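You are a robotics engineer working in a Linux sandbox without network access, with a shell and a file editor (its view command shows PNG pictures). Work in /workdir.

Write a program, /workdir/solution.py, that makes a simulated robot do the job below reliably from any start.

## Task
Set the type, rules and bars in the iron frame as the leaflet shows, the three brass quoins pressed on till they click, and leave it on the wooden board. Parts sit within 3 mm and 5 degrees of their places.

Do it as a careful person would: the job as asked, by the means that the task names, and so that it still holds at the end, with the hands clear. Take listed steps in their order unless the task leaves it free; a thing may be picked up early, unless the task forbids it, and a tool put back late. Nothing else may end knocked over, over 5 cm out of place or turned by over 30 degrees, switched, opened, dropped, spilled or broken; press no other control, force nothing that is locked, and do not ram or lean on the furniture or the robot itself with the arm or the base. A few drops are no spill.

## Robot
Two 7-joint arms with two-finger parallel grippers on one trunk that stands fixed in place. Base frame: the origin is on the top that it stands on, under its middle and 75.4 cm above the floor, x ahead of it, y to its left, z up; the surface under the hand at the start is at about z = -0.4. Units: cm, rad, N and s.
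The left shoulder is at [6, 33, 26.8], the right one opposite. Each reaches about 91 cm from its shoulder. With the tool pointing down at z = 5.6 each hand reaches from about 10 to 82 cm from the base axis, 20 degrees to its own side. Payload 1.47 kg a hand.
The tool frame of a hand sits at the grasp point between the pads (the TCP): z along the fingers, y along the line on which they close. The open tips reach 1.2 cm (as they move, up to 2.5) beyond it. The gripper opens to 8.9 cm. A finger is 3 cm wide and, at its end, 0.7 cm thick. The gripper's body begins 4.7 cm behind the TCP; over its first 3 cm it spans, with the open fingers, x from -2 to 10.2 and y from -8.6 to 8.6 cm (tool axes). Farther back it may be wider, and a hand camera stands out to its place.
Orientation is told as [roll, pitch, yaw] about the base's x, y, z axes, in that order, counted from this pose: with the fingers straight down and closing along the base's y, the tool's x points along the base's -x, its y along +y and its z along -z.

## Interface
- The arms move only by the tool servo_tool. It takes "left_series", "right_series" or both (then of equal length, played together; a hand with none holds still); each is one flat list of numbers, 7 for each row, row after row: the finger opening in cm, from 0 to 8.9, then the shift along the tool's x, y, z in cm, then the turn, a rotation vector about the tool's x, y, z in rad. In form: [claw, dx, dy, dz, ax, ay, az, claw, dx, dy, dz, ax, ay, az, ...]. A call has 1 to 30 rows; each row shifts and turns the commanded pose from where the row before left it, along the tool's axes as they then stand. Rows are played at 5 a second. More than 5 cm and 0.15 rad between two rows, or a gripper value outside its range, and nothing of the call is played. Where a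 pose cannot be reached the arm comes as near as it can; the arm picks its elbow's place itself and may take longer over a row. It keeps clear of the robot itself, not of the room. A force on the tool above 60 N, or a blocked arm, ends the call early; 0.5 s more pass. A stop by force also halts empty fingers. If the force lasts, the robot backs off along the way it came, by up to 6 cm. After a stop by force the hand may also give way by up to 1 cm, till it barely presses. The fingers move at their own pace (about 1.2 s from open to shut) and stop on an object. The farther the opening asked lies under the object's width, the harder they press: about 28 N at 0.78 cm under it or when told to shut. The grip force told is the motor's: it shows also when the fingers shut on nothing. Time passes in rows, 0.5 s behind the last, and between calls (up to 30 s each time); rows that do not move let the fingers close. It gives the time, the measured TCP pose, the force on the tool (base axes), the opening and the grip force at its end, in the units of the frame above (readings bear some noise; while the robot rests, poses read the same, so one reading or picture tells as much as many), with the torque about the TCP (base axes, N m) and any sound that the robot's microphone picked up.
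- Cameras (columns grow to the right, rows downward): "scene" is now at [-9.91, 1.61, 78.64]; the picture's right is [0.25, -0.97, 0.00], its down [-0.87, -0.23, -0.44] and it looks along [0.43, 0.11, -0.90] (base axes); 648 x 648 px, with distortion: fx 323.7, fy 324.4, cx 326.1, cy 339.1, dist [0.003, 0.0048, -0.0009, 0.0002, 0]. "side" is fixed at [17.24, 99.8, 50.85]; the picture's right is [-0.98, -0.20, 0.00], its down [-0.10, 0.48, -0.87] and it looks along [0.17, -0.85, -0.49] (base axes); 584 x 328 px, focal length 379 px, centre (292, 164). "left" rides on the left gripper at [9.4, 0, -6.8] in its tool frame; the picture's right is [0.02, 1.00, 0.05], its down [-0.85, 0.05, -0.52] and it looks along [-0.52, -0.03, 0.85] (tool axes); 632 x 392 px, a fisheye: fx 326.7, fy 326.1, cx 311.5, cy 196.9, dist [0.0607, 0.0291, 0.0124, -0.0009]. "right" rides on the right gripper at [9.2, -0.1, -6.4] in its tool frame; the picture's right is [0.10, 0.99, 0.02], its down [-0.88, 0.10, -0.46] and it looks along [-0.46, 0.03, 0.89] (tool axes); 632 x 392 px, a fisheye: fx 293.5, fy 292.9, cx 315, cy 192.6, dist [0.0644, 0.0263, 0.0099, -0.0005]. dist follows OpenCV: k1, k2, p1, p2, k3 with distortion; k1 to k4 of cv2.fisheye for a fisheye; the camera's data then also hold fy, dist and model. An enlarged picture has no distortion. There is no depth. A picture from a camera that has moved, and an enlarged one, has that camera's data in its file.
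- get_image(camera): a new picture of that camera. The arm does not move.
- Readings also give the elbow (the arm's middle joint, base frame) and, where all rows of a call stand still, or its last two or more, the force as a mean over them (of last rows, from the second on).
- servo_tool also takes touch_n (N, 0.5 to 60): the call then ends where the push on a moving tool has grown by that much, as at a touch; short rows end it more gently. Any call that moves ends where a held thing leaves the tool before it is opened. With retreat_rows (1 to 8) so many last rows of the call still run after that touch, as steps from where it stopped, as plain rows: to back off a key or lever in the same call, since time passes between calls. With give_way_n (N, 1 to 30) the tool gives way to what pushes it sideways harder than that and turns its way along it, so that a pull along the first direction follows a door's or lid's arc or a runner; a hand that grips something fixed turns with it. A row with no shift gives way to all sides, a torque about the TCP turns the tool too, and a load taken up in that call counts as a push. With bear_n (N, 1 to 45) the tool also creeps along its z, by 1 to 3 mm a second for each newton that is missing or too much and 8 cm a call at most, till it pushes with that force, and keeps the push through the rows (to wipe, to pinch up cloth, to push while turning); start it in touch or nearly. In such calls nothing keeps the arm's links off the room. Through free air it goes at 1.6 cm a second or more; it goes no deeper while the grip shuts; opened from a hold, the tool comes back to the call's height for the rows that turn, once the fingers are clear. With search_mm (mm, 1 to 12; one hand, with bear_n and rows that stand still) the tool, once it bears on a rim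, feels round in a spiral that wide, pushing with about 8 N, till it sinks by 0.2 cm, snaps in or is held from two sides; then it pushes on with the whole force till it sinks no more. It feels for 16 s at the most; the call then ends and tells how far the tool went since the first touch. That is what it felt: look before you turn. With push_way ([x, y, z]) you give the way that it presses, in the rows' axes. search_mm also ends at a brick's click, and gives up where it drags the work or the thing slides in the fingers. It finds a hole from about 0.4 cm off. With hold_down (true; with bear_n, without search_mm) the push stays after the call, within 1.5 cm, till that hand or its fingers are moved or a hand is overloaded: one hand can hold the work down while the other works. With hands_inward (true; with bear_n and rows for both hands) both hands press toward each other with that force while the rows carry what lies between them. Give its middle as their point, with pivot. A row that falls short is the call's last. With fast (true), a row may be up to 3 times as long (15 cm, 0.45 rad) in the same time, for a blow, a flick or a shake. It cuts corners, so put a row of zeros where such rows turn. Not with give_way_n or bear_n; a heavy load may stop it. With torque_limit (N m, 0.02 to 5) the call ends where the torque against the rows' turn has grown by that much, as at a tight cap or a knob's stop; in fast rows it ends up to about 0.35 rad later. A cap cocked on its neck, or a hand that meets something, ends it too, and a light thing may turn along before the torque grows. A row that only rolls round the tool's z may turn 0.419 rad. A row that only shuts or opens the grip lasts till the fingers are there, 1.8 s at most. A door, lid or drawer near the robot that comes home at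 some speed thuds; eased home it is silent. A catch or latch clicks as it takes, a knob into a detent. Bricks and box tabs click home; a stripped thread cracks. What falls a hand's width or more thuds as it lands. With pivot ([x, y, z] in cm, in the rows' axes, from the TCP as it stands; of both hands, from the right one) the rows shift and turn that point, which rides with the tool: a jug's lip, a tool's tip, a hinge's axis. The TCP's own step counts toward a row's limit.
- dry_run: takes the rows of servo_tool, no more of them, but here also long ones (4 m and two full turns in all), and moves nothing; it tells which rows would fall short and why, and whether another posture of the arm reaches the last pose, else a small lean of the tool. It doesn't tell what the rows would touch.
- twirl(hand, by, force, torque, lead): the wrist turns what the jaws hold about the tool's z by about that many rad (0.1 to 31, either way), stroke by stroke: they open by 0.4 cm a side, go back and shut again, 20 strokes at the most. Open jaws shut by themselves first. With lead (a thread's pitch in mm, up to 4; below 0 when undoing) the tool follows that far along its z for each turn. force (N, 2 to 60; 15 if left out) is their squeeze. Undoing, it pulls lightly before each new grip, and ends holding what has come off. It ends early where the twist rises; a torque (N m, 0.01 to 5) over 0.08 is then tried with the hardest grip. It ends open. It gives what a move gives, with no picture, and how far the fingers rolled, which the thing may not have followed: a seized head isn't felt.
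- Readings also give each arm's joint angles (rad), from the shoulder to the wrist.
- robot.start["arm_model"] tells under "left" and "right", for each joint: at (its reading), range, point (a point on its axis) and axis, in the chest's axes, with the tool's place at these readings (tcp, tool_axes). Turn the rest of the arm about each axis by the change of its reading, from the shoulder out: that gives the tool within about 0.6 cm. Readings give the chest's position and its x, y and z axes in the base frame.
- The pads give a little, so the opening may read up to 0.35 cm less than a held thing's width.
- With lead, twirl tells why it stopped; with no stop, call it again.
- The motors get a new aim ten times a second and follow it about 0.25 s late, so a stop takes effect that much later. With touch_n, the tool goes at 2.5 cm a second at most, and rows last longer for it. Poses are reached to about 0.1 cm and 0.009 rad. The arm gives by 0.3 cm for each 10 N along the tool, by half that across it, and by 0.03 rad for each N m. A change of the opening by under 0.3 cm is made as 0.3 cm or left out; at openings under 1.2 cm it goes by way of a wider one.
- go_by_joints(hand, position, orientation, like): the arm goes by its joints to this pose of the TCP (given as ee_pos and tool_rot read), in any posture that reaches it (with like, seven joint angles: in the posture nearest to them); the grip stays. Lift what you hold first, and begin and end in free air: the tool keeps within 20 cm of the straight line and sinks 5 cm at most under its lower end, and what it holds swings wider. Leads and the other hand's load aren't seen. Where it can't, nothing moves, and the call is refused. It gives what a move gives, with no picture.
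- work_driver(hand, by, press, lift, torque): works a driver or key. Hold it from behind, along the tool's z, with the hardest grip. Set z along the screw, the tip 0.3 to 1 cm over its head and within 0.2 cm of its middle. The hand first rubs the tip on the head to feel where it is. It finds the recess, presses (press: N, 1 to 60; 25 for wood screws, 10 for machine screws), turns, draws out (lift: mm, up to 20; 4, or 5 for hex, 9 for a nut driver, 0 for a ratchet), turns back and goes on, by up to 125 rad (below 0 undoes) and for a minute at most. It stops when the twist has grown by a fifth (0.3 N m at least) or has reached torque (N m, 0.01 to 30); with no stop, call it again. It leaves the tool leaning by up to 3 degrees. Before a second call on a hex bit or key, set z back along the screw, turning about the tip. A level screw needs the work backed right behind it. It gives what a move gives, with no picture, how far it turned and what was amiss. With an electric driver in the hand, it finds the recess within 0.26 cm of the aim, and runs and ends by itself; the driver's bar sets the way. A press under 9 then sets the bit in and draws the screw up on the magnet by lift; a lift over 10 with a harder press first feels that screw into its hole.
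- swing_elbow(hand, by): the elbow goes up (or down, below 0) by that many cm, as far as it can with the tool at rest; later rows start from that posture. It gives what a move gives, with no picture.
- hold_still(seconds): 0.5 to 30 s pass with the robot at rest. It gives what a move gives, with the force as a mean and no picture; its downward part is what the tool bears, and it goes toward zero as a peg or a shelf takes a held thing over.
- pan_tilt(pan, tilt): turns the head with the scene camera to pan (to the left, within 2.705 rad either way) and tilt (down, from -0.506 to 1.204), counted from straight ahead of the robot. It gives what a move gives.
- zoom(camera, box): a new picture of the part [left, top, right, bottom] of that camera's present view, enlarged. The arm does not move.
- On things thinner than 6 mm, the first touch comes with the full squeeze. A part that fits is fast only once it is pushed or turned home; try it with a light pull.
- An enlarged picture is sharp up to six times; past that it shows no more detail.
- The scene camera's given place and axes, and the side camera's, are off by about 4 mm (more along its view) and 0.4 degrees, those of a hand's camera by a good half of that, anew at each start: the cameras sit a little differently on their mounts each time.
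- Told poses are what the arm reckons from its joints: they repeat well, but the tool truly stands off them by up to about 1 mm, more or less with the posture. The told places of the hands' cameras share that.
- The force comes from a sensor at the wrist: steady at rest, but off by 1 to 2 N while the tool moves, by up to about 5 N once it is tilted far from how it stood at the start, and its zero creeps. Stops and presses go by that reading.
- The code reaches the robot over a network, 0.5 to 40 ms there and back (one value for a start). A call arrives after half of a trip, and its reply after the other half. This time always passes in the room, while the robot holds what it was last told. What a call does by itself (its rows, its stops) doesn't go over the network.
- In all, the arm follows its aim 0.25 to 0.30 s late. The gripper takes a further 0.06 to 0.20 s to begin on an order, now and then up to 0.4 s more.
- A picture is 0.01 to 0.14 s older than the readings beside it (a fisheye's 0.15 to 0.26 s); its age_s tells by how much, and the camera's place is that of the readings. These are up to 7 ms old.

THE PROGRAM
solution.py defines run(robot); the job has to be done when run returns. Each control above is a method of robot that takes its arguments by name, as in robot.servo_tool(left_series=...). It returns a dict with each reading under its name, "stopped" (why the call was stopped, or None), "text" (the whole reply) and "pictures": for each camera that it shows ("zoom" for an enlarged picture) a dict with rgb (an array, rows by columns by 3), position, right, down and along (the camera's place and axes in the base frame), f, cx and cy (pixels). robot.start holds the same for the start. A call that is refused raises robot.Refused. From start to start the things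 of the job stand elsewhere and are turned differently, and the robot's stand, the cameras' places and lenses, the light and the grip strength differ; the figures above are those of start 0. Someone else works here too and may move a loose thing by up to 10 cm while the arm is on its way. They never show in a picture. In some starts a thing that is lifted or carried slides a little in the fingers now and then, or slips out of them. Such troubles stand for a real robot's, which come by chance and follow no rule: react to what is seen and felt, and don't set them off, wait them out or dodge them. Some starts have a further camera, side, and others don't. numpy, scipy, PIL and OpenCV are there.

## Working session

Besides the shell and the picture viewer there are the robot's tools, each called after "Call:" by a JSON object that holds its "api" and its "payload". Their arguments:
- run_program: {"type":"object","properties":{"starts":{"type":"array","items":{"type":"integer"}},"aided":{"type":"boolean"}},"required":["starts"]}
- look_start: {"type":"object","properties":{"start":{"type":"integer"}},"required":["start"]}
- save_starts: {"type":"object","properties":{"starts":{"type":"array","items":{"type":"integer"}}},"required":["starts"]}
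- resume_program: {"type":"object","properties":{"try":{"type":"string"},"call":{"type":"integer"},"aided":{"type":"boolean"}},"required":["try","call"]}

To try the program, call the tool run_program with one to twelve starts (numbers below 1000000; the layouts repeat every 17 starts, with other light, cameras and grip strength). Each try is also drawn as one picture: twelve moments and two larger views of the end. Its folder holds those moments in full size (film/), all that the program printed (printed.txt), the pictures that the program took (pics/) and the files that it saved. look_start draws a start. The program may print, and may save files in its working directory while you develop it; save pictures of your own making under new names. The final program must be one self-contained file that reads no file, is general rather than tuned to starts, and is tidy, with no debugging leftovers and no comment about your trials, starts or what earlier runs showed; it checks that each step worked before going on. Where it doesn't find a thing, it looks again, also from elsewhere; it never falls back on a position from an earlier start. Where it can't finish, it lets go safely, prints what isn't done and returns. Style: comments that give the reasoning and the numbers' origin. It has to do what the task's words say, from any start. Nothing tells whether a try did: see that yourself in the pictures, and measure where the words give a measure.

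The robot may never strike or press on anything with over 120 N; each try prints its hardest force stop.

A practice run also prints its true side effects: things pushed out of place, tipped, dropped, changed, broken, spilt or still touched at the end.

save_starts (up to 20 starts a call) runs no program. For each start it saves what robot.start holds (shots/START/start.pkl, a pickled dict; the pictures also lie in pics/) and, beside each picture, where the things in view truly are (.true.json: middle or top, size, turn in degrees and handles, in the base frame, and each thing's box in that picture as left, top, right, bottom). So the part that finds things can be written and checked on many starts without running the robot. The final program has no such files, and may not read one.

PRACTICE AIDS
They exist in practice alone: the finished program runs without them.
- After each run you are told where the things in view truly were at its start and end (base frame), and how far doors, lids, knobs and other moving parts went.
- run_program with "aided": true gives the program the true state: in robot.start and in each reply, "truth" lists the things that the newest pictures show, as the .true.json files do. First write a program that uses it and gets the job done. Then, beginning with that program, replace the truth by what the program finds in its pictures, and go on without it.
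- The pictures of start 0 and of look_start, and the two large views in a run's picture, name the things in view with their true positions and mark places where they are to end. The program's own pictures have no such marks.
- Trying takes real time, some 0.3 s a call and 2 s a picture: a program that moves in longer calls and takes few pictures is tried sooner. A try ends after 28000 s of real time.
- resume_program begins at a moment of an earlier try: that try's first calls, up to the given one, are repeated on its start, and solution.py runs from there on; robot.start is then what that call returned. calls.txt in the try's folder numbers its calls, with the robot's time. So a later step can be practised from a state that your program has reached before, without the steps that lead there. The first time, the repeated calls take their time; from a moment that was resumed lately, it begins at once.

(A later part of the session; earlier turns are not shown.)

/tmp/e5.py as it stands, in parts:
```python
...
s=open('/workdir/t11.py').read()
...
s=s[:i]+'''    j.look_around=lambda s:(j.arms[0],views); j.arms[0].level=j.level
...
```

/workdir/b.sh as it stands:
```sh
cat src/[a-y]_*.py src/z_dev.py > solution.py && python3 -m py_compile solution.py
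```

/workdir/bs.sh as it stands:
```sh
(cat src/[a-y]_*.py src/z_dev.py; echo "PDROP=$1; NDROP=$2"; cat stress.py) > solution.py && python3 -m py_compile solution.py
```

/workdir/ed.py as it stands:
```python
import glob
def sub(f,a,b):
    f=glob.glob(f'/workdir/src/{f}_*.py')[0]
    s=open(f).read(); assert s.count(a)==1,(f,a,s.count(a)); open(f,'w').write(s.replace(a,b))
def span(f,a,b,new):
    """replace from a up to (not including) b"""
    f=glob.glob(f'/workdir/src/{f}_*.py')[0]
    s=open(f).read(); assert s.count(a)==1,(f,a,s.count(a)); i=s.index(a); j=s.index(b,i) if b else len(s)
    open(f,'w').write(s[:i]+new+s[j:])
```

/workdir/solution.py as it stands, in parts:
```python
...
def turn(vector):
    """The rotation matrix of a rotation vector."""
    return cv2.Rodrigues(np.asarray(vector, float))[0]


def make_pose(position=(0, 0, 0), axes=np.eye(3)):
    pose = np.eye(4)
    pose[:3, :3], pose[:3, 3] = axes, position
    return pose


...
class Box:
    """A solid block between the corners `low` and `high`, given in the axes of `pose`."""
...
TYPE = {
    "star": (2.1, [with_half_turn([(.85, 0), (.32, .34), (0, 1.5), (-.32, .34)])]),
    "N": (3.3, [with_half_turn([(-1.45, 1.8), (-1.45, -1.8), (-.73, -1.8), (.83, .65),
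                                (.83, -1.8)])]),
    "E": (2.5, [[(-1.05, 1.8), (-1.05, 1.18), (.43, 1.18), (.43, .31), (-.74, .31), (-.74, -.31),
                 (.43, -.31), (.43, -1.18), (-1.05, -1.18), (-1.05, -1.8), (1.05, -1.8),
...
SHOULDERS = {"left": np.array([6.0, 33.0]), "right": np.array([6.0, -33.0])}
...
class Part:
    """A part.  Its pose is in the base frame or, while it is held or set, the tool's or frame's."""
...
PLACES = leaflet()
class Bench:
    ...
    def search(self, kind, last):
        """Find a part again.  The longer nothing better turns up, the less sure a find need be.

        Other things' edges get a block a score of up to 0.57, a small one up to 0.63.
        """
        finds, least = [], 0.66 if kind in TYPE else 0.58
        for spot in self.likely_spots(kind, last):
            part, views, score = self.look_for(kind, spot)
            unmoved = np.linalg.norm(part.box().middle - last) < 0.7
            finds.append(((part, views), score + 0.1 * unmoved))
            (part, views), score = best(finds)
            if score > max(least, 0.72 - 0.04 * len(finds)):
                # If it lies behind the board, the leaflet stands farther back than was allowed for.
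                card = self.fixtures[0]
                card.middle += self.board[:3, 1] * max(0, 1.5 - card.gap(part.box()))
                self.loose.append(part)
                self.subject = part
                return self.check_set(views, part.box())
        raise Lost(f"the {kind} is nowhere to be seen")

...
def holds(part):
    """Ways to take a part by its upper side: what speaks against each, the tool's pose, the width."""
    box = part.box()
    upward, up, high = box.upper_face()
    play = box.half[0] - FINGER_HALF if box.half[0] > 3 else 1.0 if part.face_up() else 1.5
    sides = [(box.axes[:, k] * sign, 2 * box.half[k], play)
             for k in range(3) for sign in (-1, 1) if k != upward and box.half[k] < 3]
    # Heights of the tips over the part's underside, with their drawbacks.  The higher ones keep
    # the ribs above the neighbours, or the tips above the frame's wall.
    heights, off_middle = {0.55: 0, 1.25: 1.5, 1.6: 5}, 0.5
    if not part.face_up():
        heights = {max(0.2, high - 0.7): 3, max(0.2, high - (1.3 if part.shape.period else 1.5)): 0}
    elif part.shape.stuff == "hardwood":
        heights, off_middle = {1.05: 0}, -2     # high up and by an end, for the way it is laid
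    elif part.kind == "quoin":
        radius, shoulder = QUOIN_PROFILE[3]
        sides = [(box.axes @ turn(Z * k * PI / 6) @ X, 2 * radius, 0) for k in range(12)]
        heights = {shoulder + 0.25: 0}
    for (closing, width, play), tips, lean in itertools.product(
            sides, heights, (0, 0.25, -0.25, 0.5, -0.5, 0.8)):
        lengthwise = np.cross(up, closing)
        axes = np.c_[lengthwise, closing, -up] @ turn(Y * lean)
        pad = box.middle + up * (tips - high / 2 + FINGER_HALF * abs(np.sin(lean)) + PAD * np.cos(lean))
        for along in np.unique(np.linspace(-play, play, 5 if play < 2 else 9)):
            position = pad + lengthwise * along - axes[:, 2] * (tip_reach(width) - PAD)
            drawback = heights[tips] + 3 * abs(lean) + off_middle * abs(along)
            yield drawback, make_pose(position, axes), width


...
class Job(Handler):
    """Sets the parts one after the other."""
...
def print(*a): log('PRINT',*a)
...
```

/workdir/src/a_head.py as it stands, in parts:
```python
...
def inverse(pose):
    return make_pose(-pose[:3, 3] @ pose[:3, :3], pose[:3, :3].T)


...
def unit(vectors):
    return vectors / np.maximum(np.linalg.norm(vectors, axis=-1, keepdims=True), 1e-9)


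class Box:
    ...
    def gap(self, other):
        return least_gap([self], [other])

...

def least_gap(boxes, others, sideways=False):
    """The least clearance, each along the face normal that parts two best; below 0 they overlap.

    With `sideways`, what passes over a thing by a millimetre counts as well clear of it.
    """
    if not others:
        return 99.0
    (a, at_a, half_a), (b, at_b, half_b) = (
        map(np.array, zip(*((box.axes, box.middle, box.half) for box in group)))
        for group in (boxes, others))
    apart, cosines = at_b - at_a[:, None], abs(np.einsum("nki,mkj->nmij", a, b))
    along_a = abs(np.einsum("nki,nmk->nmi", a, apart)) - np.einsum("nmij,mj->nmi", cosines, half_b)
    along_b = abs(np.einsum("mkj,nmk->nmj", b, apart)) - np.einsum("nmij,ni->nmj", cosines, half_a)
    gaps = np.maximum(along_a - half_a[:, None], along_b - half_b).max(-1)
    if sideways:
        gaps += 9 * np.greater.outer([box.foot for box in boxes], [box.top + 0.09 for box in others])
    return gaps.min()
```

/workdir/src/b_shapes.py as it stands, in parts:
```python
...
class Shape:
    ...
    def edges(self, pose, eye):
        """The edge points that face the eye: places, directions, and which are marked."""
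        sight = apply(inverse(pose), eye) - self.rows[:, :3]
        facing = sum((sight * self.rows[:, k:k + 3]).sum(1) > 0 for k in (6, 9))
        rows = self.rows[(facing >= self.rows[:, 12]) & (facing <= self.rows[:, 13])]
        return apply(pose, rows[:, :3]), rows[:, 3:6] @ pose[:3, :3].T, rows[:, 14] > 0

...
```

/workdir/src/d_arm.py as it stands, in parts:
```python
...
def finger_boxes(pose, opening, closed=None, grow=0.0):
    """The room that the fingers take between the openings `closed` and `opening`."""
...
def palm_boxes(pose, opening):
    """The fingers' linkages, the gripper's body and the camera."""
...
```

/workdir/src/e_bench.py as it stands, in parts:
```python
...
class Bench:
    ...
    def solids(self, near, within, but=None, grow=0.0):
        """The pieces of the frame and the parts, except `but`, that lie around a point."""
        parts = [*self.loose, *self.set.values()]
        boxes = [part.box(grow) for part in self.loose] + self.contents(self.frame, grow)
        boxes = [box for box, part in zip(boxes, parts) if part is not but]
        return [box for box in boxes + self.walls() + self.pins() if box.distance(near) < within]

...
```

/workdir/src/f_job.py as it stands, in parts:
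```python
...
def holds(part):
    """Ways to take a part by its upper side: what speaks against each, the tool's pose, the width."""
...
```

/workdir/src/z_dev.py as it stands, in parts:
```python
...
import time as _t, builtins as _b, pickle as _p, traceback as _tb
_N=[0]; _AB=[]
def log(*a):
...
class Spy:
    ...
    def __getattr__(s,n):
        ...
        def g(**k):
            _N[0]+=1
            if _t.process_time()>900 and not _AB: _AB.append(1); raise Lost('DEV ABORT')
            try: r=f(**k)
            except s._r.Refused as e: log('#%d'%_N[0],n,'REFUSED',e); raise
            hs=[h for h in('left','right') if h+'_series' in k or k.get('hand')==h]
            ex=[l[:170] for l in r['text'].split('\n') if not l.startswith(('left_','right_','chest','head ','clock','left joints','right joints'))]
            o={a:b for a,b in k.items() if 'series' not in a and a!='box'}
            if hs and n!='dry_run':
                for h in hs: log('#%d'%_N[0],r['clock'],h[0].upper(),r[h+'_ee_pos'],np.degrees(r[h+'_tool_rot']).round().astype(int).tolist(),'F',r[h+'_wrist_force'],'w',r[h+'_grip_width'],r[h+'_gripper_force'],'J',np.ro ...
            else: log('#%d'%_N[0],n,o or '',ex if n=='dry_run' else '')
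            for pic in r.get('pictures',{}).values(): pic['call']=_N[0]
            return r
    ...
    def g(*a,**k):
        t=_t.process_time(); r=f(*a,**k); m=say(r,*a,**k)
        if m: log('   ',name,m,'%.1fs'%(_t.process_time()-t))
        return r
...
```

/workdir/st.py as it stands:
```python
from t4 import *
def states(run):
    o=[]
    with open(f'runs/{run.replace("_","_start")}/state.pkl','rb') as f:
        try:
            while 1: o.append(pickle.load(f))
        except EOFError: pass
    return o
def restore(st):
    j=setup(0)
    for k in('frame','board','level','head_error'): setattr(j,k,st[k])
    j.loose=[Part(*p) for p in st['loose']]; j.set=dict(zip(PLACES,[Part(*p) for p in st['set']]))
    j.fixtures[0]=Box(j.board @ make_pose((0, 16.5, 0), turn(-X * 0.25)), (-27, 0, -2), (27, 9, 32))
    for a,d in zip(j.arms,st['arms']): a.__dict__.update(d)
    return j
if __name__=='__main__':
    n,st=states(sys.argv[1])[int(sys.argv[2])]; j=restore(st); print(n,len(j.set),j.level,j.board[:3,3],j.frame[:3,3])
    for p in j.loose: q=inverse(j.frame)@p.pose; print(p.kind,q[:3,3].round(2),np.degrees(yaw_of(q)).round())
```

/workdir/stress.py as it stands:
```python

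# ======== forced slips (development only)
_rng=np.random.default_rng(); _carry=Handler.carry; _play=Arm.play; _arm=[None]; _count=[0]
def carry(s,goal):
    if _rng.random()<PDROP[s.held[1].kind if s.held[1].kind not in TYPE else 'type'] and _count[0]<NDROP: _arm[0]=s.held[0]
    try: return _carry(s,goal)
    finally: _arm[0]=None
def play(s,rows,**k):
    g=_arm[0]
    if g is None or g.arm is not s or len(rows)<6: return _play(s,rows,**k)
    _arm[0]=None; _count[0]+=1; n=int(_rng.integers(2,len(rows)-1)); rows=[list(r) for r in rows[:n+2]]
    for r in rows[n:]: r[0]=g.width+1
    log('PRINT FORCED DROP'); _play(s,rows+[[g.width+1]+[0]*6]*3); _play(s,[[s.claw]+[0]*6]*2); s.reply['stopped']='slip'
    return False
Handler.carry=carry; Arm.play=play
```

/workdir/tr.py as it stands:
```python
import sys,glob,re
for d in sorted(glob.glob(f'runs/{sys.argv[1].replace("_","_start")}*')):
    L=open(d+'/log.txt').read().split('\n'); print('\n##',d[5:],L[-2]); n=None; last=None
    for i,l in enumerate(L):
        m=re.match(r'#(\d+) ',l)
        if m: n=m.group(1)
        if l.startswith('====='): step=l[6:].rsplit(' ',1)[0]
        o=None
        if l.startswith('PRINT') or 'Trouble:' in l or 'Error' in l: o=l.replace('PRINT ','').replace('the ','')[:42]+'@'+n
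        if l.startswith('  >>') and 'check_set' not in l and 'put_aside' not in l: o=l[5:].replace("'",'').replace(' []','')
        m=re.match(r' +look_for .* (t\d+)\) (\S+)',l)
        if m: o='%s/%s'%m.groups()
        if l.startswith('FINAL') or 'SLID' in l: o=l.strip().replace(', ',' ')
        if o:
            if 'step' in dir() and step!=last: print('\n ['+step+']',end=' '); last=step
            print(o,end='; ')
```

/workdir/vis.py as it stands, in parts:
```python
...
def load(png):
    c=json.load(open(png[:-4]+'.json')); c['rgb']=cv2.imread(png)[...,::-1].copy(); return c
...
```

View /workdir/v/a.png

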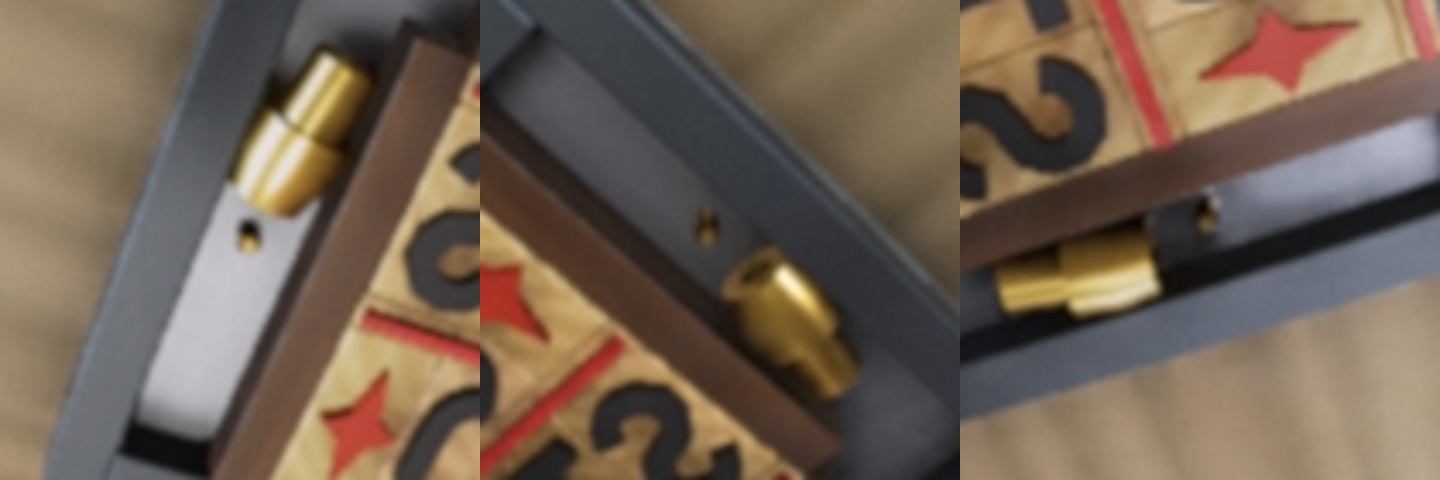

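```bash
cd /workdir && cat > /tmp/e1.py <<'EOF'
from ed import *
sub('f','''        heights = {max(0.2, high - 0.7): 3, max(0.2, high - (1.3 if part.shape.period else 1.5)): 0}
''','''        shallow, deep = (0.7, 1.3) if part.shape.period else (0.85, 1.45)
        heights = {max(0.2, high - shallow): 3, max(0.2, high - deep): 0}
''')
sub('e','''        Other things' edges get a block a score of up to 0.57, a small one up to 0.63.
        """
        finds, least = [], 0.66 if kind in TYPE else 0.58
''','''        The least scores lie just above what stray edges get for a letter, a quoin and a bar.
        """
        finds, least = [], 0.66 if kind in TYPE else 0.53 if kind == "quoin" else 0.58
''')
EOF
PYTHONPATH=. python3 /tmp/e1.py; cat > br.py <<'EOF'
"""br.py RUN CALL 'code': build a resume test; state is the last one saved before CALL"""
import sys,pickle,os
from st import states
n,st=[s for s in states(sys.argv[1]) if s[0]<=int(sys.argv[2])][-1]
S=pickle.load(open('shots/0/start.pkl','rb'))
os.system('sh b.sh')
open('solution.py','a').write(f'''
_ST=_p.loads({pickle.dumps(st)!r}); _AM=_p.loads({pickle.dumps(S['arm_model'])!r})
def _ready(j):
    for k in('frame','board','level','head_error'): setattr(j,k,_ST[k])
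    j.loose=[Part(*p) for p in _ST['loose']]; j.set=dict(zip(PLACES,[Part(*p) for p in _ST['set']]))
    j.fixtures=[Box(j.board @ make_pose((0, 16.5, 0), turn(-X * 0.25)), (-27, 0, -2), (27, 9, 32)),Box(np.eye(4), (-9, -3, 7), (7, 3, 30)), Box(np.eye(4), (-7, -5.5, -2), (5.5, 5.5, 9))]
    for a,d in zip(j.arms,_ST['arms']): a.camera_error,a.level,a.wrist_sense,a.fixtures,a.claw=d['camera_error'],d['level'],d['wrist_sense'],j.fixtures,a.opening
    {sys.argv[3] if len(sys.argv)>3 else ''}
Job.get_ready=_ready
_run2=run
def run(robot):
    robot.start['arm_model']=_AM; robot.start['pictures']={{h:robot.get_image(camera=h)['pictures'][h] for h in SHOULDERS}}
    _run2(robot)
''')
print(n)
EOF
python3 br.py 023_153 850 "j.subject=j.loose[0]; j.subject.pose=j.frame@PLACES[-1].pose; j.recover()"; sed -n 849,852p runs/023_start153/calls.txt | cut -c1-100
```

```text
829
849 1420.0 s servo_tool
850 1422.7 s servo_tool
851 1423.5 s servo_tool
852 1424.3 s servo_tool
```

Call:
{"api": "resume_program", "payload": {"try": "023_start153", "call": 850}}

```text
start 153: the program ran to its end; ended at 3325 s after 740 calls; force stops 0; side effects: none; picture: runs/024_start153/film.png
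truly, at the start (base frame, cm): iron frame middle [30.3, 12.7, 1.5], turned -98.0 degrees; wooden board top [32.2, 12.4, -0.4], turned -98.0 degrees; wooden rule middle [36.5, -11.3, 1.7], turned -103.0 degrees; star ornament middle [36.1, 34.3, 1.7], turned -2.0 degrees; wood letter n middle [43.3, 48.3, 1.7], turned -86.0 degrees; wood letter e middle [35.2, 39.1, 1.7], turned 103.0 degrees; wood letter p middle [37.2, 48.3, 1.7], turned -109.0 degrees; wood letter o middle [40.3, 27.1, 1.7], turned -92.0 degrees; star ornament middle [28.9, 35.6, 1.7], turned 64.0 degrees; wooden rule middle [34.4, -8.6, 1.7], turned 75.0 degrees; wood letter o middle [43.1, 38.1, 1.7], turned 131.0 degrees; wood letter i middle [26.1, 29.7, 1.7], turned -98.0 degrees; wood letter d middle [46.6, 15.9, 1.7], turned 82.0 degrees; wood letter u middle [12.0, 41.9, 0.8], turned -104.0 degrees; wood letter t middle [45.5, 22.3, 1.7], turned 42.0 degrees; wood letter s middle [28.6, 42.1, 1.7], turned -95.0 degrees
truly, at the end (base frame, cm): iron frame middle [30.3, 12.7, 1.5], turned -98.0 degrees; wooden board top [32.2, 12.4, -0.4], turned -98.0 degrees; wooden rule middle [27.2, 14.8, 2.2], turned -98.0 degrees; star ornament middle [35.6, 20.7, 2.2], turned 82.0 degrees; wood letter n middle [35.2, 18.1, 2.2], turned -98.0 degrees; wood letter e middle [34.8, 15.2, 2.2], turned -98.0 degrees; wood letter p middle [34.5, 12.5, 2.2], turned -98.0 degrees; wood letter o middle [34.1, 9.5, 2.2], turned -98.0 degrees; star ornament middle [33.8, 6.9, 2.2], turned 82.0 degrees; wooden rule middle [32.2, 14.1, 2.2], turned 82.0 degrees; wood letter o middle [30.5, 20.8, 2.2], turned 82.0 degrees; wood letter i middle [30.2, 18.6, 2.2], turned -98.0 degrees; wood letter d middle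 [30.0, 16.3, 2.2], turned -98.0 degrees; wood letter u middle [29.6, 13.3, 2.2], turned -98.0 degrees; wood letter t middle [29.2, 10.5, 2.2], turned -98.0 degrees; wood letter s middle [28.8, 7.8, 2.2], turned -98.0 degrees
set 19
```

```bash
cd /workdir && python3 tr.py 024 | cut -c1-500; grep -E "look_for|choose_grasp" runs/024*/log.txt | head -8; cat > /tmp/t.py <<'EOF'
from st import *
n,st=states('024_153')[0]; j=restore(st); part=j.loose[0]; print((inverse(j.frame)@part.pose).round(2))
box=part.box(); solids=j.solids(box.middle,20,part)
o=[]
for d,pose,w in holds(part):
    f=finger_boxes(pose,w); g=[least_gap(f,[s],True) for s in solids]; k=np.argmin(g)
    o.append((round(g[k],2),round(d,1),round(w,1),(2*solids[k].half).round(1).tolist(),round(least_gap(palm_boxes(pose,w+.5),solids),1)))
print(*sorted(o,reverse=True)[:6],sep='\n')
EOF
PYTHONPATH=. python3 /tmp/t.py | sed 's/np.float64//g'
```

```text
## 024_start153 real 2485 cpu 579
t78/0.54; t90/0.59; t90/0.67; 
 [quoin] move_aside [quoin]; move_aside [quoin]; make_room [quoin]; drag_clear [quoin]; t90/0.55; t90/0.53; move_aside [quoin]; move_aside [quoin]; make_room [quoin]; drag_clear [quoin]; t90/0.53; t90/0.54; move_aside [quoin]; move_aside [quoin]; make_room [quoin]; drag_clear [quoin]; t90/0.56; t90/0.55; move_aside [quoin]; move_aside [quoin]; make_room [quoin]; drag_clear [quoin]; t90/0.58; move_aside [quoin]; move_aside [quoin]; make_room [quoin]; drag_clear [quoin]; t90/0.52; t90/0.54; move_a
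    look_for quoin (29.37 3.90 1.92 y-12.1 t78) 0.54 22.8s
    look_for quoin (29.43 3.87 1.98 y126.4 t90) 0.59 22.6s
    look_for quoin (29.53 3.86 2.01 y-39.6 t90) 0.67 19.0s
    look_for quoin (29.29 3.86 1.98 y171.3 t90) 0.55 22.7s
    look_for quoin (29.26 3.95 1.98 y165.0 t90) 0.53 21.9s
    look_for quoin (29.35 3.87 1.98 y168.0 t90) 0.53 21.2s
    look_for quoin (29.31 3.91 1.98 y-7.8 t90) 0.54 20.9s
    look_for quoin (29.44 3.93 1.98 y-148.6 t90) 0.56 21.3sTraceback (most recent call last):
  File "/tmp/t.py", line 1, in <module>
    from st import *
  File "/workdir/st.py", line 1, in <module>
    from t4 import *
  File "/workdir/t4.py", line 2, in <module>
    for f in sorted(glob.glob('src/[a-y]_*.py')): exec(open(f).read())
                                                  ~~~~^^^^^^^^^^^^^^^^
  File "<string>", line 13, in <module>
ModuleNotFoundError: No module named 'cv2'
```

```bash
cd /workdir && cp /tmp/t.py t.py && python3 t.py | sed 's/np.float64//g'
```

```text
[[ 0.   -0.98 -0.19  8.83]
 [ 0.    0.19 -0.98  0.38]
 [ 1.   -0.    0.    1.48]
 [ 0.    0.    0.    1.  ]]
((-0.39), (6.2), (3.1), [1.4, 16.9, 2.0], (2.5))
((-0.39), (6.2), (3.1), [1.4, 16.9, 2.0], (1.3))
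((-0.39), (5.8), (3.1), [1.4, 16.9, 2.0], (2.5))
((-0.39), (5.8), (3.1), [1.4, 16.9, 2.0], (2.5))
((-0.39), (5.8), (3.1), [1.4, 16.9, 2.0], (1.1))
((-0.39), (5.4), (3.1), [1.4, 16.9, 2.0], (2.5))
```

```bash
cd /workdir && cat > e1.py <<'EOF'
from ed import *
span('a','''def least_gap(''',None,'''def least_gap(boxes, others, sideways=False):
    """The least clearance between two groups of blocks; below 0 they overlap.

    Each pair is measured along the way that parts it best: across a face, or across two edges.
    With `sideways`, what passes over a thing by a millimetre counts as well clear of it.
    """
    if not others:
        return 99.0
    (a, at_a, half_a), (b, at_b, half_b) = (
        map(np.array, zip(*((box.axes.T, box.middle, box.half) for box in group)))
        for group in (boxes, others))
    a, b = np.broadcast_arrays(a[:, None], b)
    across = unit(np.cross(a.repeat(3, 2), np.tile(b, (3, 1))) + 1e-6)
    ways = np.concatenate([a, b, across], 2).swapaxes(2, 3)
    gaps = (abs((at_b - at_a[:, None])[:, :, None] @ ways)
            - half_a[:, None, None] @ abs(a @ ways) - half_b[:, None] @ abs(b @ ways)).max((2, 3))
    if sideways:
        gaps += 9 * np.greater.outer([box.foot for box in boxes], [box.top + 0.09 for box in others])
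    return gaps.min()


''')
sub('f','''        shallow, deep = (0.7, 1.3) if part.shape.period else (0.85, 1.45)
        heights = {max(0.2, high - shallow): 3, max(0.2, high - deep): 0}
''','''        heights = {max(0.2, high - 0.7): 3, max(0.2, high - 1.3): 0}
        if part.kind == "quoin":
            # Between a bar and the wall only the fingers' corners get at it, in line with the gap.
            heights = {1.2: 3, 0.5: 0}
            sides += [(turn(up * skew) @ closing, width, play) for skew in (0.1, -0.1, 0.2, -0.2)
                      for closing, width, play in sides if width > 3]
''')
EOF
cp src/a_head.py /tmp/a_old.py; tail -3 src/a_head.py | cat -A | tail -3; python3 e1.py; python3 t.py | sed 's/np.float64//g'; cat > t2.py <<'EOF'
import time
exec(open('/tmp/a_old.py').read()); old=least_gap
exec(open('src/a_head.py').read())
r=np.random.default_rng(0); d=[]
B=lambda f:Box(make_pose(r.normal(0,3,3),turn(r.normal(0,1,3)*f)),-r.random(3)*2,r.random(3)*2)
for f in (Z,1):
    d=[least_gap(*p)-old(*p) for p in [([B(f)],[B(f)]) for _ in range(500)]]; print(np.percentile(d,[0,50,90,100]).round(3))
p=[B(1) for _ in range(4)],[B(1) for _ in range(20)]
for f in (old,least_gap):
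    for q in (p,(p[0][:1],p[1][:1])):
        t=time.time(); [f(*q) for _ in range(1000)]; print(round(time.time()-t,3),'ms')
EOF
python3 t2.py
```

```text
    return gaps.min()$
$
$
[[ 0.   -0.98 -0.19  8.83]
 [ 0.    0.19 -0.98  0.38]
 [ 1.   -0.    0.    1.48]
 [ 0.    0.    0.    1.  ]]
((0.4), (5.8), (3.1), [10.8, 1.2, 1.7], (1.4))
((0.35), (4.9), (3.1), [10.8, 1.2, 1.7], (2.5))
((0.35), (4.9), (3.1), [10.8, 1.2, 1.7], (1.4))
((0.24), (5.8), (3.1), [10.8, 1.2, 1.7], (2.6))
((0.24), (5.8), (3.1), [10.8, 1.2, 1.7], (1.5))
((0.16), (5.4), (3.1), [1.4, 16.9, 2.0], (2.6))
[-0.     0.     0.     2.768]
[-0.     0.087  0.748  2.723]
0.06 ms
0.02 ms
0.125 ms
0.051 ms
```

```bash
cd /workdir && sed -i 's/process_time()>900/process_time()>_LIM/; s/^_N=\[0\]; _AB=\[\]/_N=[0]; _AB=[]; _LIM=900/' src/z_dev.py && python3 br.py 023_153 850 "j.subject=j.loose[0]; j.subject.pose=j.frame@PLACES[-1].pose; j.recover()"; echo "_LIM=250" >> solution.py
```

```text
829
```

Call:
{"api": "resume_program", "payload": {"try": "023_start153", "call": 850}}

```text
start 153: the program ran to its end; ended at 1900 s after 236 calls; force stops 0; side effects: none; picture: runs/025_start153/film.png
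truly, at the start (base frame, cm): iron frame middle [30.3, 12.7, 1.5], turned -98.0 degrees; wooden board top [32.2, 12.4, -0.4], turned -98.0 degrees; wooden rule middle [36.5, -11.3, 1.7], turned -103.0 degrees; star ornament middle [36.1, 34.3, 1.7], turned -2.0 degrees; wood letter n middle [43.3, 48.3, 1.7], turned -86.0 degrees; wood letter e middle [35.2, 39.1, 1.7], turned 103.0 degrees; wood letter p middle [37.2, 48.3, 1.7], turned -109.0 degrees; wood letter o middle [40.3, 27.1, 1.7], turned -92.0 degrees; star ornament middle [28.9, 35.6, 1.7], turned 64.0 degrees; wooden rule middle [34.4, -8.6, 1.7], turned 75.0 degrees; wood letter o middle [43.1, 38.1, 1.7], turned 131.0 degrees; wood letter i middle [26.1, 29.7, 1.7], turned -98.0 degrees; wood letter d middle [46.6, 15.9, 1.7], turned 82.0 degrees; wood letter u middle [12.0, 41.9, 0.8], turned -104.0 degrees; wood letter t middle [45.5, 22.3, 1.7], turned 42.0 degrees; wood letter s middle [28.6, 42.1, 1.7], turned -95.0 degrees
truly, at the end (base frame, cm): iron frame middle [30.3, 12.7, 1.5], turned -98.0 degrees; wooden board top [32.2, 12.4, -0.4], turned -98.0 degrees; wooden rule middle [27.2, 14.8, 2.2], turned -98.0 degrees; star ornament middle [35.6, 20.8, 2.2], turned 82.0 degrees; wood letter n middle [35.2, 18.1, 2.2], turned -98.0 degrees; wood letter e middle [34.8, 15.2, 2.2], turned -98.0 degrees; wood letter p middle [34.5, 12.6, 2.2], turned -98.0 degrees; wood letter o middle [34.1, 9.6, 2.2], turned -98.0 degrees; star ornament middle [33.7, 6.9, 2.2], turned 82.0 degrees; wooden rule middle [32.2, 14.2, 2.2], turned 82.0 degrees; wood letter o middle [30.5, 20.9, 2.2], turned 82.0 degrees; wood letter i middle [30.2, 18.6, 2.2], turned -98.0 degrees; wood letter d middle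 [29.9, 16.4, 2.2], turned -98.0 degrees; wood letter u middle [29.5, 13.3, 2.2], turned -98.0 degrees; wood letter t middle [29.2, 10.5, 2.2], turned -98.0 degrees; wood letter s middle [28.8, 7.8, 2.2], turned -98.0 degrees
set 20
```

```bash
cd /workdir && python3 tr.py 025 | cut -c1-700; grep -E "look_for|choose_grasp|INHAND|QUOIN" runs/025*/log.txt | head -24
```

```text
## 025_start153 real 717 cpu 127
t76/0.54; t90/0.54; t90/0.65; 
 [quoin] move_aside [quoin]; move_aside [quoin]; quoin is not where it was@111; t90/0.60; move_aside [quoin]; move_aside [quoin]; move_aside [quoin]; hand_over; FINAL 20 [[-0.0 -0.01 0.17] [0.06 0.0 0.13] [0.01 -0.04 -0.02] [-0.01 0.01 0.02] [-0.01 0.01 0.02]]; The forme is set and all three quoins have@234; 
    look_for quoin (29.37 3.92 1.94 y-12.9 t76) 0.54 21.2s
    look_for quoin (29.43 3.85 1.98 y6.5 t90) 0.54 21.6s
    look_for quoin (29.56 3.90 2.01 y-38.2 t90) 0.65 19.4s
    choose_grasp left h84 tilt29 w3.1 o3.41 (29.56 3.90 2.01 y-38.2 t90) 0.2s
    choose_grasp left h80 tilt46 w3.1 o3.41 (29.49 3.94 1.98 y58.7 t90) 0.2s
    look_for quoin (29.46 3.84 1.98 y-163.5 t90) 0.60 21.7s
    choose_grasp left h-96 tilt-29 w3.1 o3.45 (29.46 3.84 1.98 y-163.5 t90) 0.2s
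    choose_grasp left h-95 tilt-29 w3.1 o3.42 (29.38 3.88 1.98 y168.6 t90) 0.2s
    choose_grasp left h-95 tilt-29 w3.1 o3.42 (29.36 3.88 1.98 y154.3 t90) 0.2s
    INHAND quoin 0.01 0 0.8
    choose_grasp left h-153 tilt0 w2.0 o3.16 (26.95 38.74 1.48 y154.2 t90) 1.8s
    choose_grasp left h-151 tilt0 w2.0 o3.16 (26.84 38.90 1.48 y-120.9 t90) 1.2s
    choose_grasp left h-152 tilt0 w2.0 o3.16 (26.81 38.89 1.48 y-167.8 t90) 1.2s
    INHAND quoin -0.03 0 0.69
    INHAND quoin 0.04 0 0.71
    choose_grasp right h135 tilt0 w1.4 o2.56 (20.43 -17.71 0.53 y134.8 t0) 0.1s
    choose_grasp right h135 tilt0 w1.4 o2.56 (20.51 -17.73 0.53 y134.8 t0) 0.1s
    choose_grasp right h135 tilt0 w1.4 o2.56 (20.52 -17.80 0.53 y134.8 t0) 0.1s
    INHAND quoin -0.06 0 0.62
    QUOIN [0. 0. 0.] 0.12
```

```bash
cd /workdir; sh bs.sh "{'type':.12,'rule':.2,'long bar':.3,'short bar':.3,'quoin':.3}" 4; echo "_LIM=700" >> solution.py
```

```text
(no output)
```

Call:
{"api": "run_program", "payload": {"starts": [172,174,175,178,180,184,186,187]}}

```text
start 172: the program ran to its end; ended at 2203 s after 1310 calls; force stops 0; side effects: none; picture: runs/026_start172/film.png
truly, at the start (base frame, cm): iron frame middle [30.7, -6.3, 1.8], turned -77.0 degrees; wooden board top [32.6, -5.9, -0.1], turned -77.0 degrees; wooden rule middle [45.5, -25.6, 1.9], turned 104.0 degrees; star ornament middle [26.7, 17.0, 1.9], turned 117.0 degrees; wood letter n middle [41.6, 9.0, 1.9], turned -129.0 degrees; wood letter e middle [35.8, 11.7, 1.9], turned 14.0 degrees; wood letter p middle [25.4, 27.9, 1.9], turned 95.0 degrees; wood letter o middle [32.8, 29.9, 1.9], turned 136.0 degrees; star ornament middle [5.7, 10.1, 1.1], turned -86.0 degrees; wooden rule middle [42.3,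 -24.7, 1.9], turned 105.0 degrees; wood letter o middle [17.1, 26.5, 1.9], turned 96.0 degrees; wood letter i middle [21.2, 7.6, 1.9], turned -77.0 degrees; wood letter d middle [28.6, 9.3, 1.9], turned -77.0 degrees; wood letter u middle [32.7, 22.0, 1.9], turned 104.0 degrees; wood letter t middle [41.7, 15.1, 1.9], turned 23.0 degrees; wood letter s middle [16.4, 21.2, 1.9], turned 103.0 degrees
truly, at the end (base frame, cm): iron frame middle [30.8, -6.2, 1.8], turned -77.0 degrees; wooden board top [32.6, -5.9, -0.1], turned -77.0 degrees; wooden rule middle [32.0, -4.2, 2.4], turned 103.0 degrees; star ornament middle [32.9, 3.1, 2.4], turned 103.0 degrees; wood letter n middle [33.5, 0.5, 2.4], turned -77.0 degrees; wood letter e middle [34.1, -2.3, 2.4], turned -77.0 degrees; wood letter p middle [34.7, -4.9, 2.4], turned -77.0 degrees; wood letter o middle [28.1, 1.5, 2.4], turned 103.0 degrees; star ornament middle [36.0, -10.5, 2.4], turned -77.0 degrees; wooden rule middle [36.9, -3.1, 2.4], turned 103.0 degrees; wood letter o middle [35.4, -7.9, 2.4], turned 103.0 degrees; wood letter i middle [28.6, -0.8, 2.4], turned -77.0 degrees; wood letter d middle [29.1, -3.0, 2.4], turned -77.0 degrees; wood letter u middle [29.8, -5.9, 2.4], turned -77.0 degrees; wood letter t middle [30.5, -8.8, 2.4], turned -77.0 degrees; wood letter s middle [31.1, -11.4, 2.4], turned 103.0 degrees
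set 19

start 174: the program ran to its end; ended at 1648 s after 792 calls; force stops 0; side effects: none; picture: runs/026_start174/film.png
truly, at the start (base frame, cm): iron frame middle [27.6, -9.5, 1.7], turned -88.0 degrees; wooden board top [29.6, -9.4, -0.2], turned -88.0 degrees; wooden rule middle [41.6, -31.4, 1.8], turned 96.0 degrees; star ornament middle [42.1, 10.7, 1.8], turned 111.0 degrees; wood letter n middle [17.7, 25.0, 1.8], turned -122.0 degrees; wood letter e middle [25.9, 20.1, 1.8], turned 106.0 degrees; wood letter p middle [26.3, 27.2, 1.8], turned 47.0 degrees; wood letter o middle [42.2, -2.9, 1.8], turned 5.0 degrees; star ornament middle [21.8, 13.6, 1.8], turned 97.0 degrees; wooden rule middle [36.1, -31.6, 1.8], turned 92.0 degrees; wood letter o middle [35.8, 26.4, 1.8], turned -88.0 degrees; wood letter i middle [20.6, 6.7, 1.8], turned -88.0 degrees; wood letter d middle [28.5, 7.0, 1.8], turned -88.0 degrees; wood letter u middle [42.7, -11.0, 1.8], turned -37.0 degrees; wood letter t middle [36.0, 15.5, 1.8], turned 106.0 degrees; wood letter s middle [19.0, 19.9, 1.8], turned 79.0 degrees
truly, at the end (base frame, cm): iron frame middle [27.4, -9.4, 1.7], turned -88.0 degrees; wooden board top [29.6, -9.4, -0.2], turned -88.0 degrees; wooden rule middle [23.2, -8.0, 2.3], turned 92.0 degrees; star ornament middle [31.7, -14.6, 2.3], turned 92.0 degrees; wood letter n middle [31.3, -3.3, 2.3], turned -88.0 degrees; wood letter e middle [31.4, -6.2, 2.3], turned -88.0 degrees; wood letter p middle [31.5, -8.9, 2.3], turned -88.0 degrees; wood letter o middle [31.6, -11.9, 2.3], turned -88.0 degrees; star ornament middle [31.2, -0.6, 2.3], turned 92.0 degrees; wooden rule middle [28.6, -7.7, 2.3], turned 92.0 degrees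; wood letter o middle [25.6, -1.4, 2.3], turned -88.0 degrees; wood letter i middle [25.6, -3.7, 2.3], turned -88.0 degrees; wood letter d middle [25.6, -5.9, 2.3], turned -88.0 degrees; wood letter u middle [25.7, -9.0, 2.3], turned -88.0 degrees; wood letter t middle [25.9, -11.9, 2.3], turned -88.0 degrees; wood letter s middle [26.0, -14.9, 2.3], turned 92.0 degrees
CRASH  in play
    self.reply = self.robot.servo_tool(**self.series(rows[k:k + 30]), **options)
                 ~~~~~~~~~~~~~~~~~~~~~^^^^^^^^^^^^^^^^^^^^^^^^^^^^^^^^^^^^^^^^^^
  File "solution.py", line 2070, in g
    if _t.process_time()>_LIM and not _AB: _AB.append(1); raise Lost('DEV ABORT')
                                                          ^^^^^^^^^^^^^^^^^^^^^^^
<run_path>.Lost: DEV ABORT

start 175: the program ran to its end; ended at 1489 s after 924 calls; force stops 0; side effects: none; picture: runs/026_start175/film.png
truly, at the start (base frame, cm): iron frame middle [27.6, -7.7, 1.4], turned -89.0 degrees; wooden board top [29.5, -7.6, -0.5], turned -89.0 degrees; wooden rule middle [39.8, -28.6, 1.5], turned 104.0 degrees; star ornament middle [28.3, 14.4, 1.5], turned 31.0 degrees; wood letter n middle [37.3, 20.6, 1.5], turned -90.0 degrees; wood letter e middle [39.5, -0.5, 1.5], turned -173.0 degrees; wood letter p middle [19.8, 27.9, 1.5], turned -100.0 degrees; wood letter o middle [40.6, 7.9, 1.5], turned -88.0 degrees; star ornament middle [21.3, 16.3, 1.5], turned -118.0 degrees; wooden rule middle [34.4, -30.7, 1.5], turned 94.0 degrees; wood letter o middle [34.9, 29.0, 1.5], turned -107.0 degrees; wood letter i middle [21.2, 8.4, 1.5], turned -89.0 degrees; wood letter d middle [35.8, 8.7, 1.5], turned 104.0 degrees; wood letter u middle [28.4, 28.7, 1.5], turned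 -173.0 degrees; wood letter t middle [22.0, 21.7, 1.5], turned 36.0 degrees; wood letter s middle [29.7, 20.2, 1.5], turned 163.0 degrees
truly, at the end (base frame, cm): iron frame middle [27.7, -7.6, 1.4], turned -89.0 degrees; wooden board top [29.5, -7.6, -0.5], turned -89.0 degrees; wooden rule middle [24.3, -6.0, 2.0], turned 91.0 degrees; star ornament middle [31.7, 1.1, 2.0], turned 91.0 degrees; wood letter n middle [31.8, -1.6, 2.0], turned -89.0 degrees; wood letter e middle [31.8, -4.5, 2.0], turned -89.0 degrees; wood letter p middle [31.8, -7.2, 2.0], turned -89.0 degrees; wood letter o middle [31.9, -10.2, 2.0], turned -89.0 degrees; star ornament middle [31.9, -12.9, 2.0], turned -89.0 degrees; wooden rule middle [29.3, -5.9, 2.0], turned 91.0 degrees; wood letter o middle [26.7, 0.5, 2.0], turned -89.0 degrees; wood letter i middle [26.8, -1.8, 2.0], turned -89.0 degrees; wood letter d middle [26.8, -4.1, 2.0], turned -89.0 degrees; wood letter u middle [26.8, -7.1, 2.0], turned -89.0 degrees; wood letter t middle [26.9, -10.0, 2.0], turned -89.0 degrees; wood letter s middle [26.9, -12.7, 2.0], turned 91.0 degrees
set 20

start 178: the program ran to its end; ended at 1805 s after 1031 calls; force stops 0; side effects: red apple was pushed out of place; picture: runs/026_start178/film.png
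truly, at the start (base frame, cm): iron frame middle [25.6, 11.4, 1.7], turned -104.0 degrees; wooden board top [27.5, 10.9, -0.2], turned -104.0 degrees; wooden rule middle [35.4, 4.5, 1.9], turned 79.0 degrees; star ornament middle [32.2, 32.8, 1.9], turned 79.0 degrees; wood letter n middle [25.2, 43.9, 1.9], turned 165.0 degrees; wood letter e middle [13.8, 42.5, 1.0], turned 158.0 degrees; wood letter p middle [40.9, 27.4, 1.9], turned 71.0 degrees; wood letter o middle [41.0, 18.6, 1.9], turned -54.0 degrees; star ornament middle [23.6, 35.3, 1.9], turned 94.0 degrees; wooden rule middle [28.7, -11.6, 1.9], turned 81.0 degrees; wood letter o middle [33.8, 45.0, 1.9], turned 169.0 degrees; wood letter i middle [23.1, 27.9, 1.9], turned -104.0 degrees; wood letter d middle [30.7, 26.0, 1.9], turned -104.0 degrees; wood letter u middle [43.8, 40.4, 1.9], turned -17.0 degrees; wood letter t middle [40.1, 34.2, 1.9], turned -120.0 degrees; wood letter s middle [35.1, 37.2, 1.9], turned 77.0 degrees
truly, at the end (base frame, cm): iron frame middle [25.6, 11.4, 1.7], turned -104.0 degrees; wooden board top [27.5, 10.9, -0.2], turned -104.0 degrees; wooden rule middle [32.5, 11.5, 2.4], turned 76.0 degrees; star ornament middle [31.7, 18.9, 2.4], turned 76.0 degrees; wood letter n middle [31.1, 16.2, 2.4], turned 76.0 degrees; wood letter e middle [30.4, 13.4, 2.4], turned -104.0 degrees; wood letter p middle [29.8, 10.8, 2.4], turned -104.0 degrees; wood letter o middle [29.0, 7.9, 2.4], turned -104.0 degrees; star ornament middle [28.4, 5.3, 2.4], turned 76.0 degrees; wooden rule middle [22.8, 13.9, 2.4], turned 76.0 degrees; wood letter o middle [26.7, 19.5, 2.4], turned 76.0 degrees; wood letter i middle [26.2, 17.3, 2.4], turned -104.0 degrees; wood letter d middle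 [25.7, 15.1, 2.4], turned -104.0 degrees; wood letter u middle [24.9, 12.1, 2.4], turned -104.0 degrees; wood letter t middle [24.2, 9.3, 2.4], turned -104.0 degrees; wood letter s middle [23.6, 6.7, 2.4], turned 76.0 degrees
set 20

start 180: the program ran to its end; ended at 1916 s after 1015 calls; force stops 0; side effects: none; picture: runs/026_start180/film.png
truly, at the start (base frame, cm): iron frame middle [30.5, 4.6, 0.9], turned -80.0 degrees; wooden board top [32.4, 4.9, -0.9], turned -80.0 degrees; wooden rule middle [44.8, -16.2, 1.1], turned 104.0 degrees; star ornament middle [28.6, 27.7, 1.1], turned 37.0 degrees; wood letter n middle [16.6, 35.9, 1.1], turned -65.0 degrees; wood letter e middle [27.1, 33.2, 1.1], turned -85.0 degrees; wood letter p middle [43.5, 10.6, 1.1], turned -100.0 degrees; wood letter o middle [37.6, 21.1, 1.1], turned -52.0 degrees; star ornament middle [21.6, 26.9, 1.1], turned -128.0 degrees; wooden rule middle [40.5, -15.1, 1.1], turned 88.0 degrees; wood letter o middle [42.0, 21.8, 1.1], turned 173.0 degrees; wood letter i middle [21.9, 19.5, 1.1], turned -80.0 degrees; wood letter d middle [29.2, 20.8, 1.1], turned -80.0 degrees; wood letter u middle [25.6, 40.5, 1.1], turned 132.0 degrees; wood letter t middle [36.1, 33.9, 1.1], turned 160.0 degrees; wood letter s middle [19.8, 31.9, 1.1], turned 100.0 degrees
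truly, at the end (base frame, cm): iron frame middle [30.5, 4.6, 0.9], turned -80.0 degrees; wooden board top [32.4, 4.9, -0.9], turned -80.0 degrees; wooden rule middle [26.0, 5.5, 0.8], turned 100.0 degrees; star ornament middle [33.2, 13.9, 1.6], turned 100.0 degrees; wood letter n middle [33.6, 11.2, 1.6], turned -80.0 degrees; wood letter e middle [34.1, 8.3, 1.6], turned -80.0 degrees; wood letter p middle [34.6, 5.7, 1.6], turned -80.0 degrees; wood letter o middle [35.1, 2.7, 1.6], turned -80.0 degrees; star ornament middle [35.5, 0.1, 1.6], turned -80.0 degrees; wooden rule middle [36.8, 7.4, 1.6], turned 100.0 degrees; wood letter o middle [28.3, 12.5, 1.6], turned -80.0 degrees; wood letter i middle [28.7, 10.2, 1.6], turned -80.0 degrees; wood letter d middle [29.1, 8.0, 1.6], turned -80.0 degrees; wood letter u middle [29.6, 5.0, 1.6], turned -80.0 degrees; wood letter t middle [30.1, 2.1, 1.6], turned -80.0 degrees; wood letter s middle [30.6, -0.5, 1.6], turned 100.0 degrees
set 14

start 184: the program ran to its end; ended at 1882 s after 1081 calls; force stops 0; side effects: none; picture: runs/026_start184/film.png
truly, at the start (base frame, cm): iron frame middle [29.8, -1.7, 1.2], turned -83.0 degrees; wooden board top [31.7, -1.4, -0.7], turned -83.0 degrees; wooden rule middle [45.0, -22.0, 1.3], turned 107.0 degrees; star ornament middle [28.3, 21.9, 1.3], turned -74.0 degrees; wood letter n middle [34.5, 34.5, 1.3], turned 116.0 degrees; wood letter e middle [19.0, 25.6, 1.3], turned 85.0 degrees; wood letter p middle [20.8, 31.0, 1.3], turned -24.0 degrees; wood letter o middle [43.5, 3.9, 1.3], turned -140.0 degrees; star ornament middle [22.9, 19.5, 1.3], turned 65.0 degrees; wooden rule middle [40.1, -23.5, 1.3], turned 90.0 degrees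; wood letter o middle [35.0, 26.5, 1.3], turned 71.0 degrees; wood letter i middle [21.8, 13.5, 1.3], turned -83.0 degrees; wood letter d middle [39.1, 13.7, 1.3], turned 144.0 degrees; wood letter u middle [26.0, 33.4, 1.3], turned -152.0 degrees; wood letter t middle [28.7, 27.9, 1.3], turned 11.0 degrees; wood letter s middle [37.3, 19.8, 1.3], turned -33.0 degrees
truly, at the end (base frame, cm): iron frame middle [29.8, -1.6, 1.2], turned -83.0 degrees; wooden board top [31.7, -1.4, -0.7], turned -83.0 degrees; wooden rule middle [26.3, -0.4, 1.8], turned 97.0 degrees; star ornament middle [34.5, -6.4, 1.8], turned -83.0 degrees; wood letter n middle [33.2, 4.7, 1.8], turned 97.0 degrees; wood letter e middle [33.6, 1.9, 1.8], turned -83.0 degrees; wood letter p middle [33.9, -0.8, 1.8], turned -83.0 degrees; wood letter o middle [34.2, -3.8, 1.8], turned -83.0 degrees; star ornament middle [32.9, 7.4, 1.8], turned 97.0 degrees; wooden rule middle [31.3, 0.2, 1.8], turned 97.0 degrees; wood letter o middle [28.0, 6.3, 1.8], turned 97.0 degrees; wood letter i middle [28.3, 4.0, 1.8], turned -83.0 degrees; wood letter d middle [28.5, 1.8, 1.8], turned -83.0 degrees; wood letter u middle [28.9, -1.2, 1.8], turned -83.0 degrees; wood letter t middle [29.2, -4.1, 1.8], turned -83.0 degrees; wood letter s middle [29.5, -6.8, 1.8], turned -83.0 degrees
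set 20

start 186: the program ran to its end; ended at 1529 s after 889 calls; force stops 0; side effects: none; picture: runs/026_start186/film.png
truly, at the start (base frame, cm): iron frame middle [26.4, 9.2, 1.5], turned -105.0 degrees; wooden board top [28.2, 8.7, -0.4], turned -105.0 degrees; wooden rule middle [33.9, -12.7, 1.6], turned 61.0 degrees; star ornament middle [44.1, 20.3, 1.6], turned -104.0 degrees; wood letter n middle [42.7, 32.4, 1.6], turned 52.0 degrees; wood letter e middle [29.3, 37.4, 1.6], turned 121.0 degrees; wood letter p middle [36.7, 42.0, 1.6], turned 81.0 degrees; wood letter o middle [40.4, 5.0, 1.6], turned 47.0 degrees; star ornament middle [23.8, 32.7, 1.6], turned 94.0 degrees; wooden rule middle [28.1, -12.8, 1.6], turned 75.0 degrees; wood letter o middle [39.0, 28.5, 1.6], turned -28.0 degrees; wood letter i middle [24.5, 25.5, 1.6], turned -105.0 degrees; wood letter d middle [42.5, 40.8, 1.6], turned -169.0 degrees; wood letter u middle [41.5, 13.1, 1.6], turned -178.0 degrees; wood letter t middle [27.6, 42.7, 1.6], turned 87.0 degrees; wood letter s middle [33.5, 33.3, 1.6], turned 10.0 degrees
truly, at the end (base frame, cm): iron frame middle [26.4, 9.2, 1.5], turned -105.0 degrees; wooden board top [28.2, 8.7, -0.4], turned -105.0 degrees; wooden rule middle [23.6, 11.7, 2.1], turned 75.0 degrees; star ornament middle [32.7, 16.5, 2.1], turned -105.0 degrees; wood letter n middle [32.0, 13.9, 2.1], turned 75.0 degrees; wood letter e middle [31.2, 11.1, 2.1], turned -105.0 degrees; wood letter p middle [30.5, 8.5, 2.1], turned -105.0 degrees; wood letter o middle [29.8, 5.6, 2.1], turned 75.0 degrees; star ornament middle [29.1, 3.0, 2.1], turned 75.0 degrees; wooden rule middle [28.5, 10.4, 2.1], turned 75.0 degrees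; wood letter o middle [27.7, 17.2, 2.1], turned -105.0 degrees; wood letter i middle [27.1, 15.0, 2.1], turned -105.0 degrees; wood letter d middle [26.5, 12.8, 2.1], turned -105.0 degrees; wood letter u middle [25.7, 9.9, 2.1], turned -105.0 degrees; wood letter t middle [25.0, 7.1, 2.1], turned -105.0 degrees; wood letter s middle [24.3, 4.5, 2.1], turned -105.0 degrees
set 20

start 187: the program ran to its end; ended at 1524 s after 879 calls; force stops 0; side effects: none; picture: runs/026_start187/film.png
truly, at the start (base frame, cm): iron frame middle [30.3, 12.7, 1.5], turned -98.0 degrees; wooden board top [32.2, 12.4, -0.4], turned -98.0 degrees; wooden rule middle [36.5, -11.3, 1.7], turned -103.0 degrees; star ornament middle [36.1, 34.3, 1.7], turned -2.0 degrees; wood letter n middle [43.3, 48.3, 1.7], turned -86.0 degrees; wood letter e middle [35.2, 39.1, 1.7], turned 103.0 degrees; wood letter p middle [37.2, 48.3, 1.7], turned -109.0 degrees; wood letter o middle [40.3, 27.1, 1.7], turned -92.0 degrees; star ornament middle [28.9, 35.6, 1.7], turned 64.0 degrees; wooden rule middle [34.4, -8.6, 1.7], turned 75.0 degrees; wood letter o middle [43.1, 38.1, 1.7], turned 131.0 degrees; wood letter i middle [26.1, 29.7, 1.7], turned -98.0 degrees; wood letter d middle [46.6, 15.9, 1.7], turned 82.0 degrees; wood letter u middle [12.0, 41.9, 0.8], turned -104.0 degrees; wood letter t middle [45.5, 22.3, 1.7], turned 42.0 degrees; wood letter s middle [28.6, 42.1, 1.7], turned -95.0 degrees
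truly, at the end (base frame, cm): iron frame middle [30.3, 12.8, 1.5], turned -98.0 degrees; wooden board top [32.2, 12.4, -0.4], turned -98.0 degrees; wooden rule middle [27.2, 14.9, 2.2], turned -98.0 degrees; star ornament middle [35.6, 20.8, 2.2], turned 82.0 degrees; wood letter n middle [35.2, 18.1, 2.2], turned -98.0 degrees; wood letter e middle [34.9, 15.2, 2.2], turned -98.0 degrees; wood letter p middle [34.5, 12.6, 2.2], turned -98.0 degrees; wood letter o middle [34.1, 9.6, 2.2], turned -98.0 degrees; star ornament middle [33.8, 7.0, 2.2], turned 82.0 degrees; wooden rule middle [32.2, 14.2, 2.2], turned 83.0 degrees; wood letter o middle [30.5, 20.9, 2.2], turned 82.0 degrees; wood letter i middle [30.2, 18.6, 2.2], turned -98.0 degrees; wood letter d middle [29.9, 16.4, 2.2], turned -98.0 degrees; wood letter u middle [29.6, 13.4, 2.2], turned -98.0 degrees; wood letter t middle [29.2, 10.5, 2.2], turned -98.0 degrees; wood letter s middle [28.8, 7.9, 2.2], turned -98.0 degrees
set 20
```

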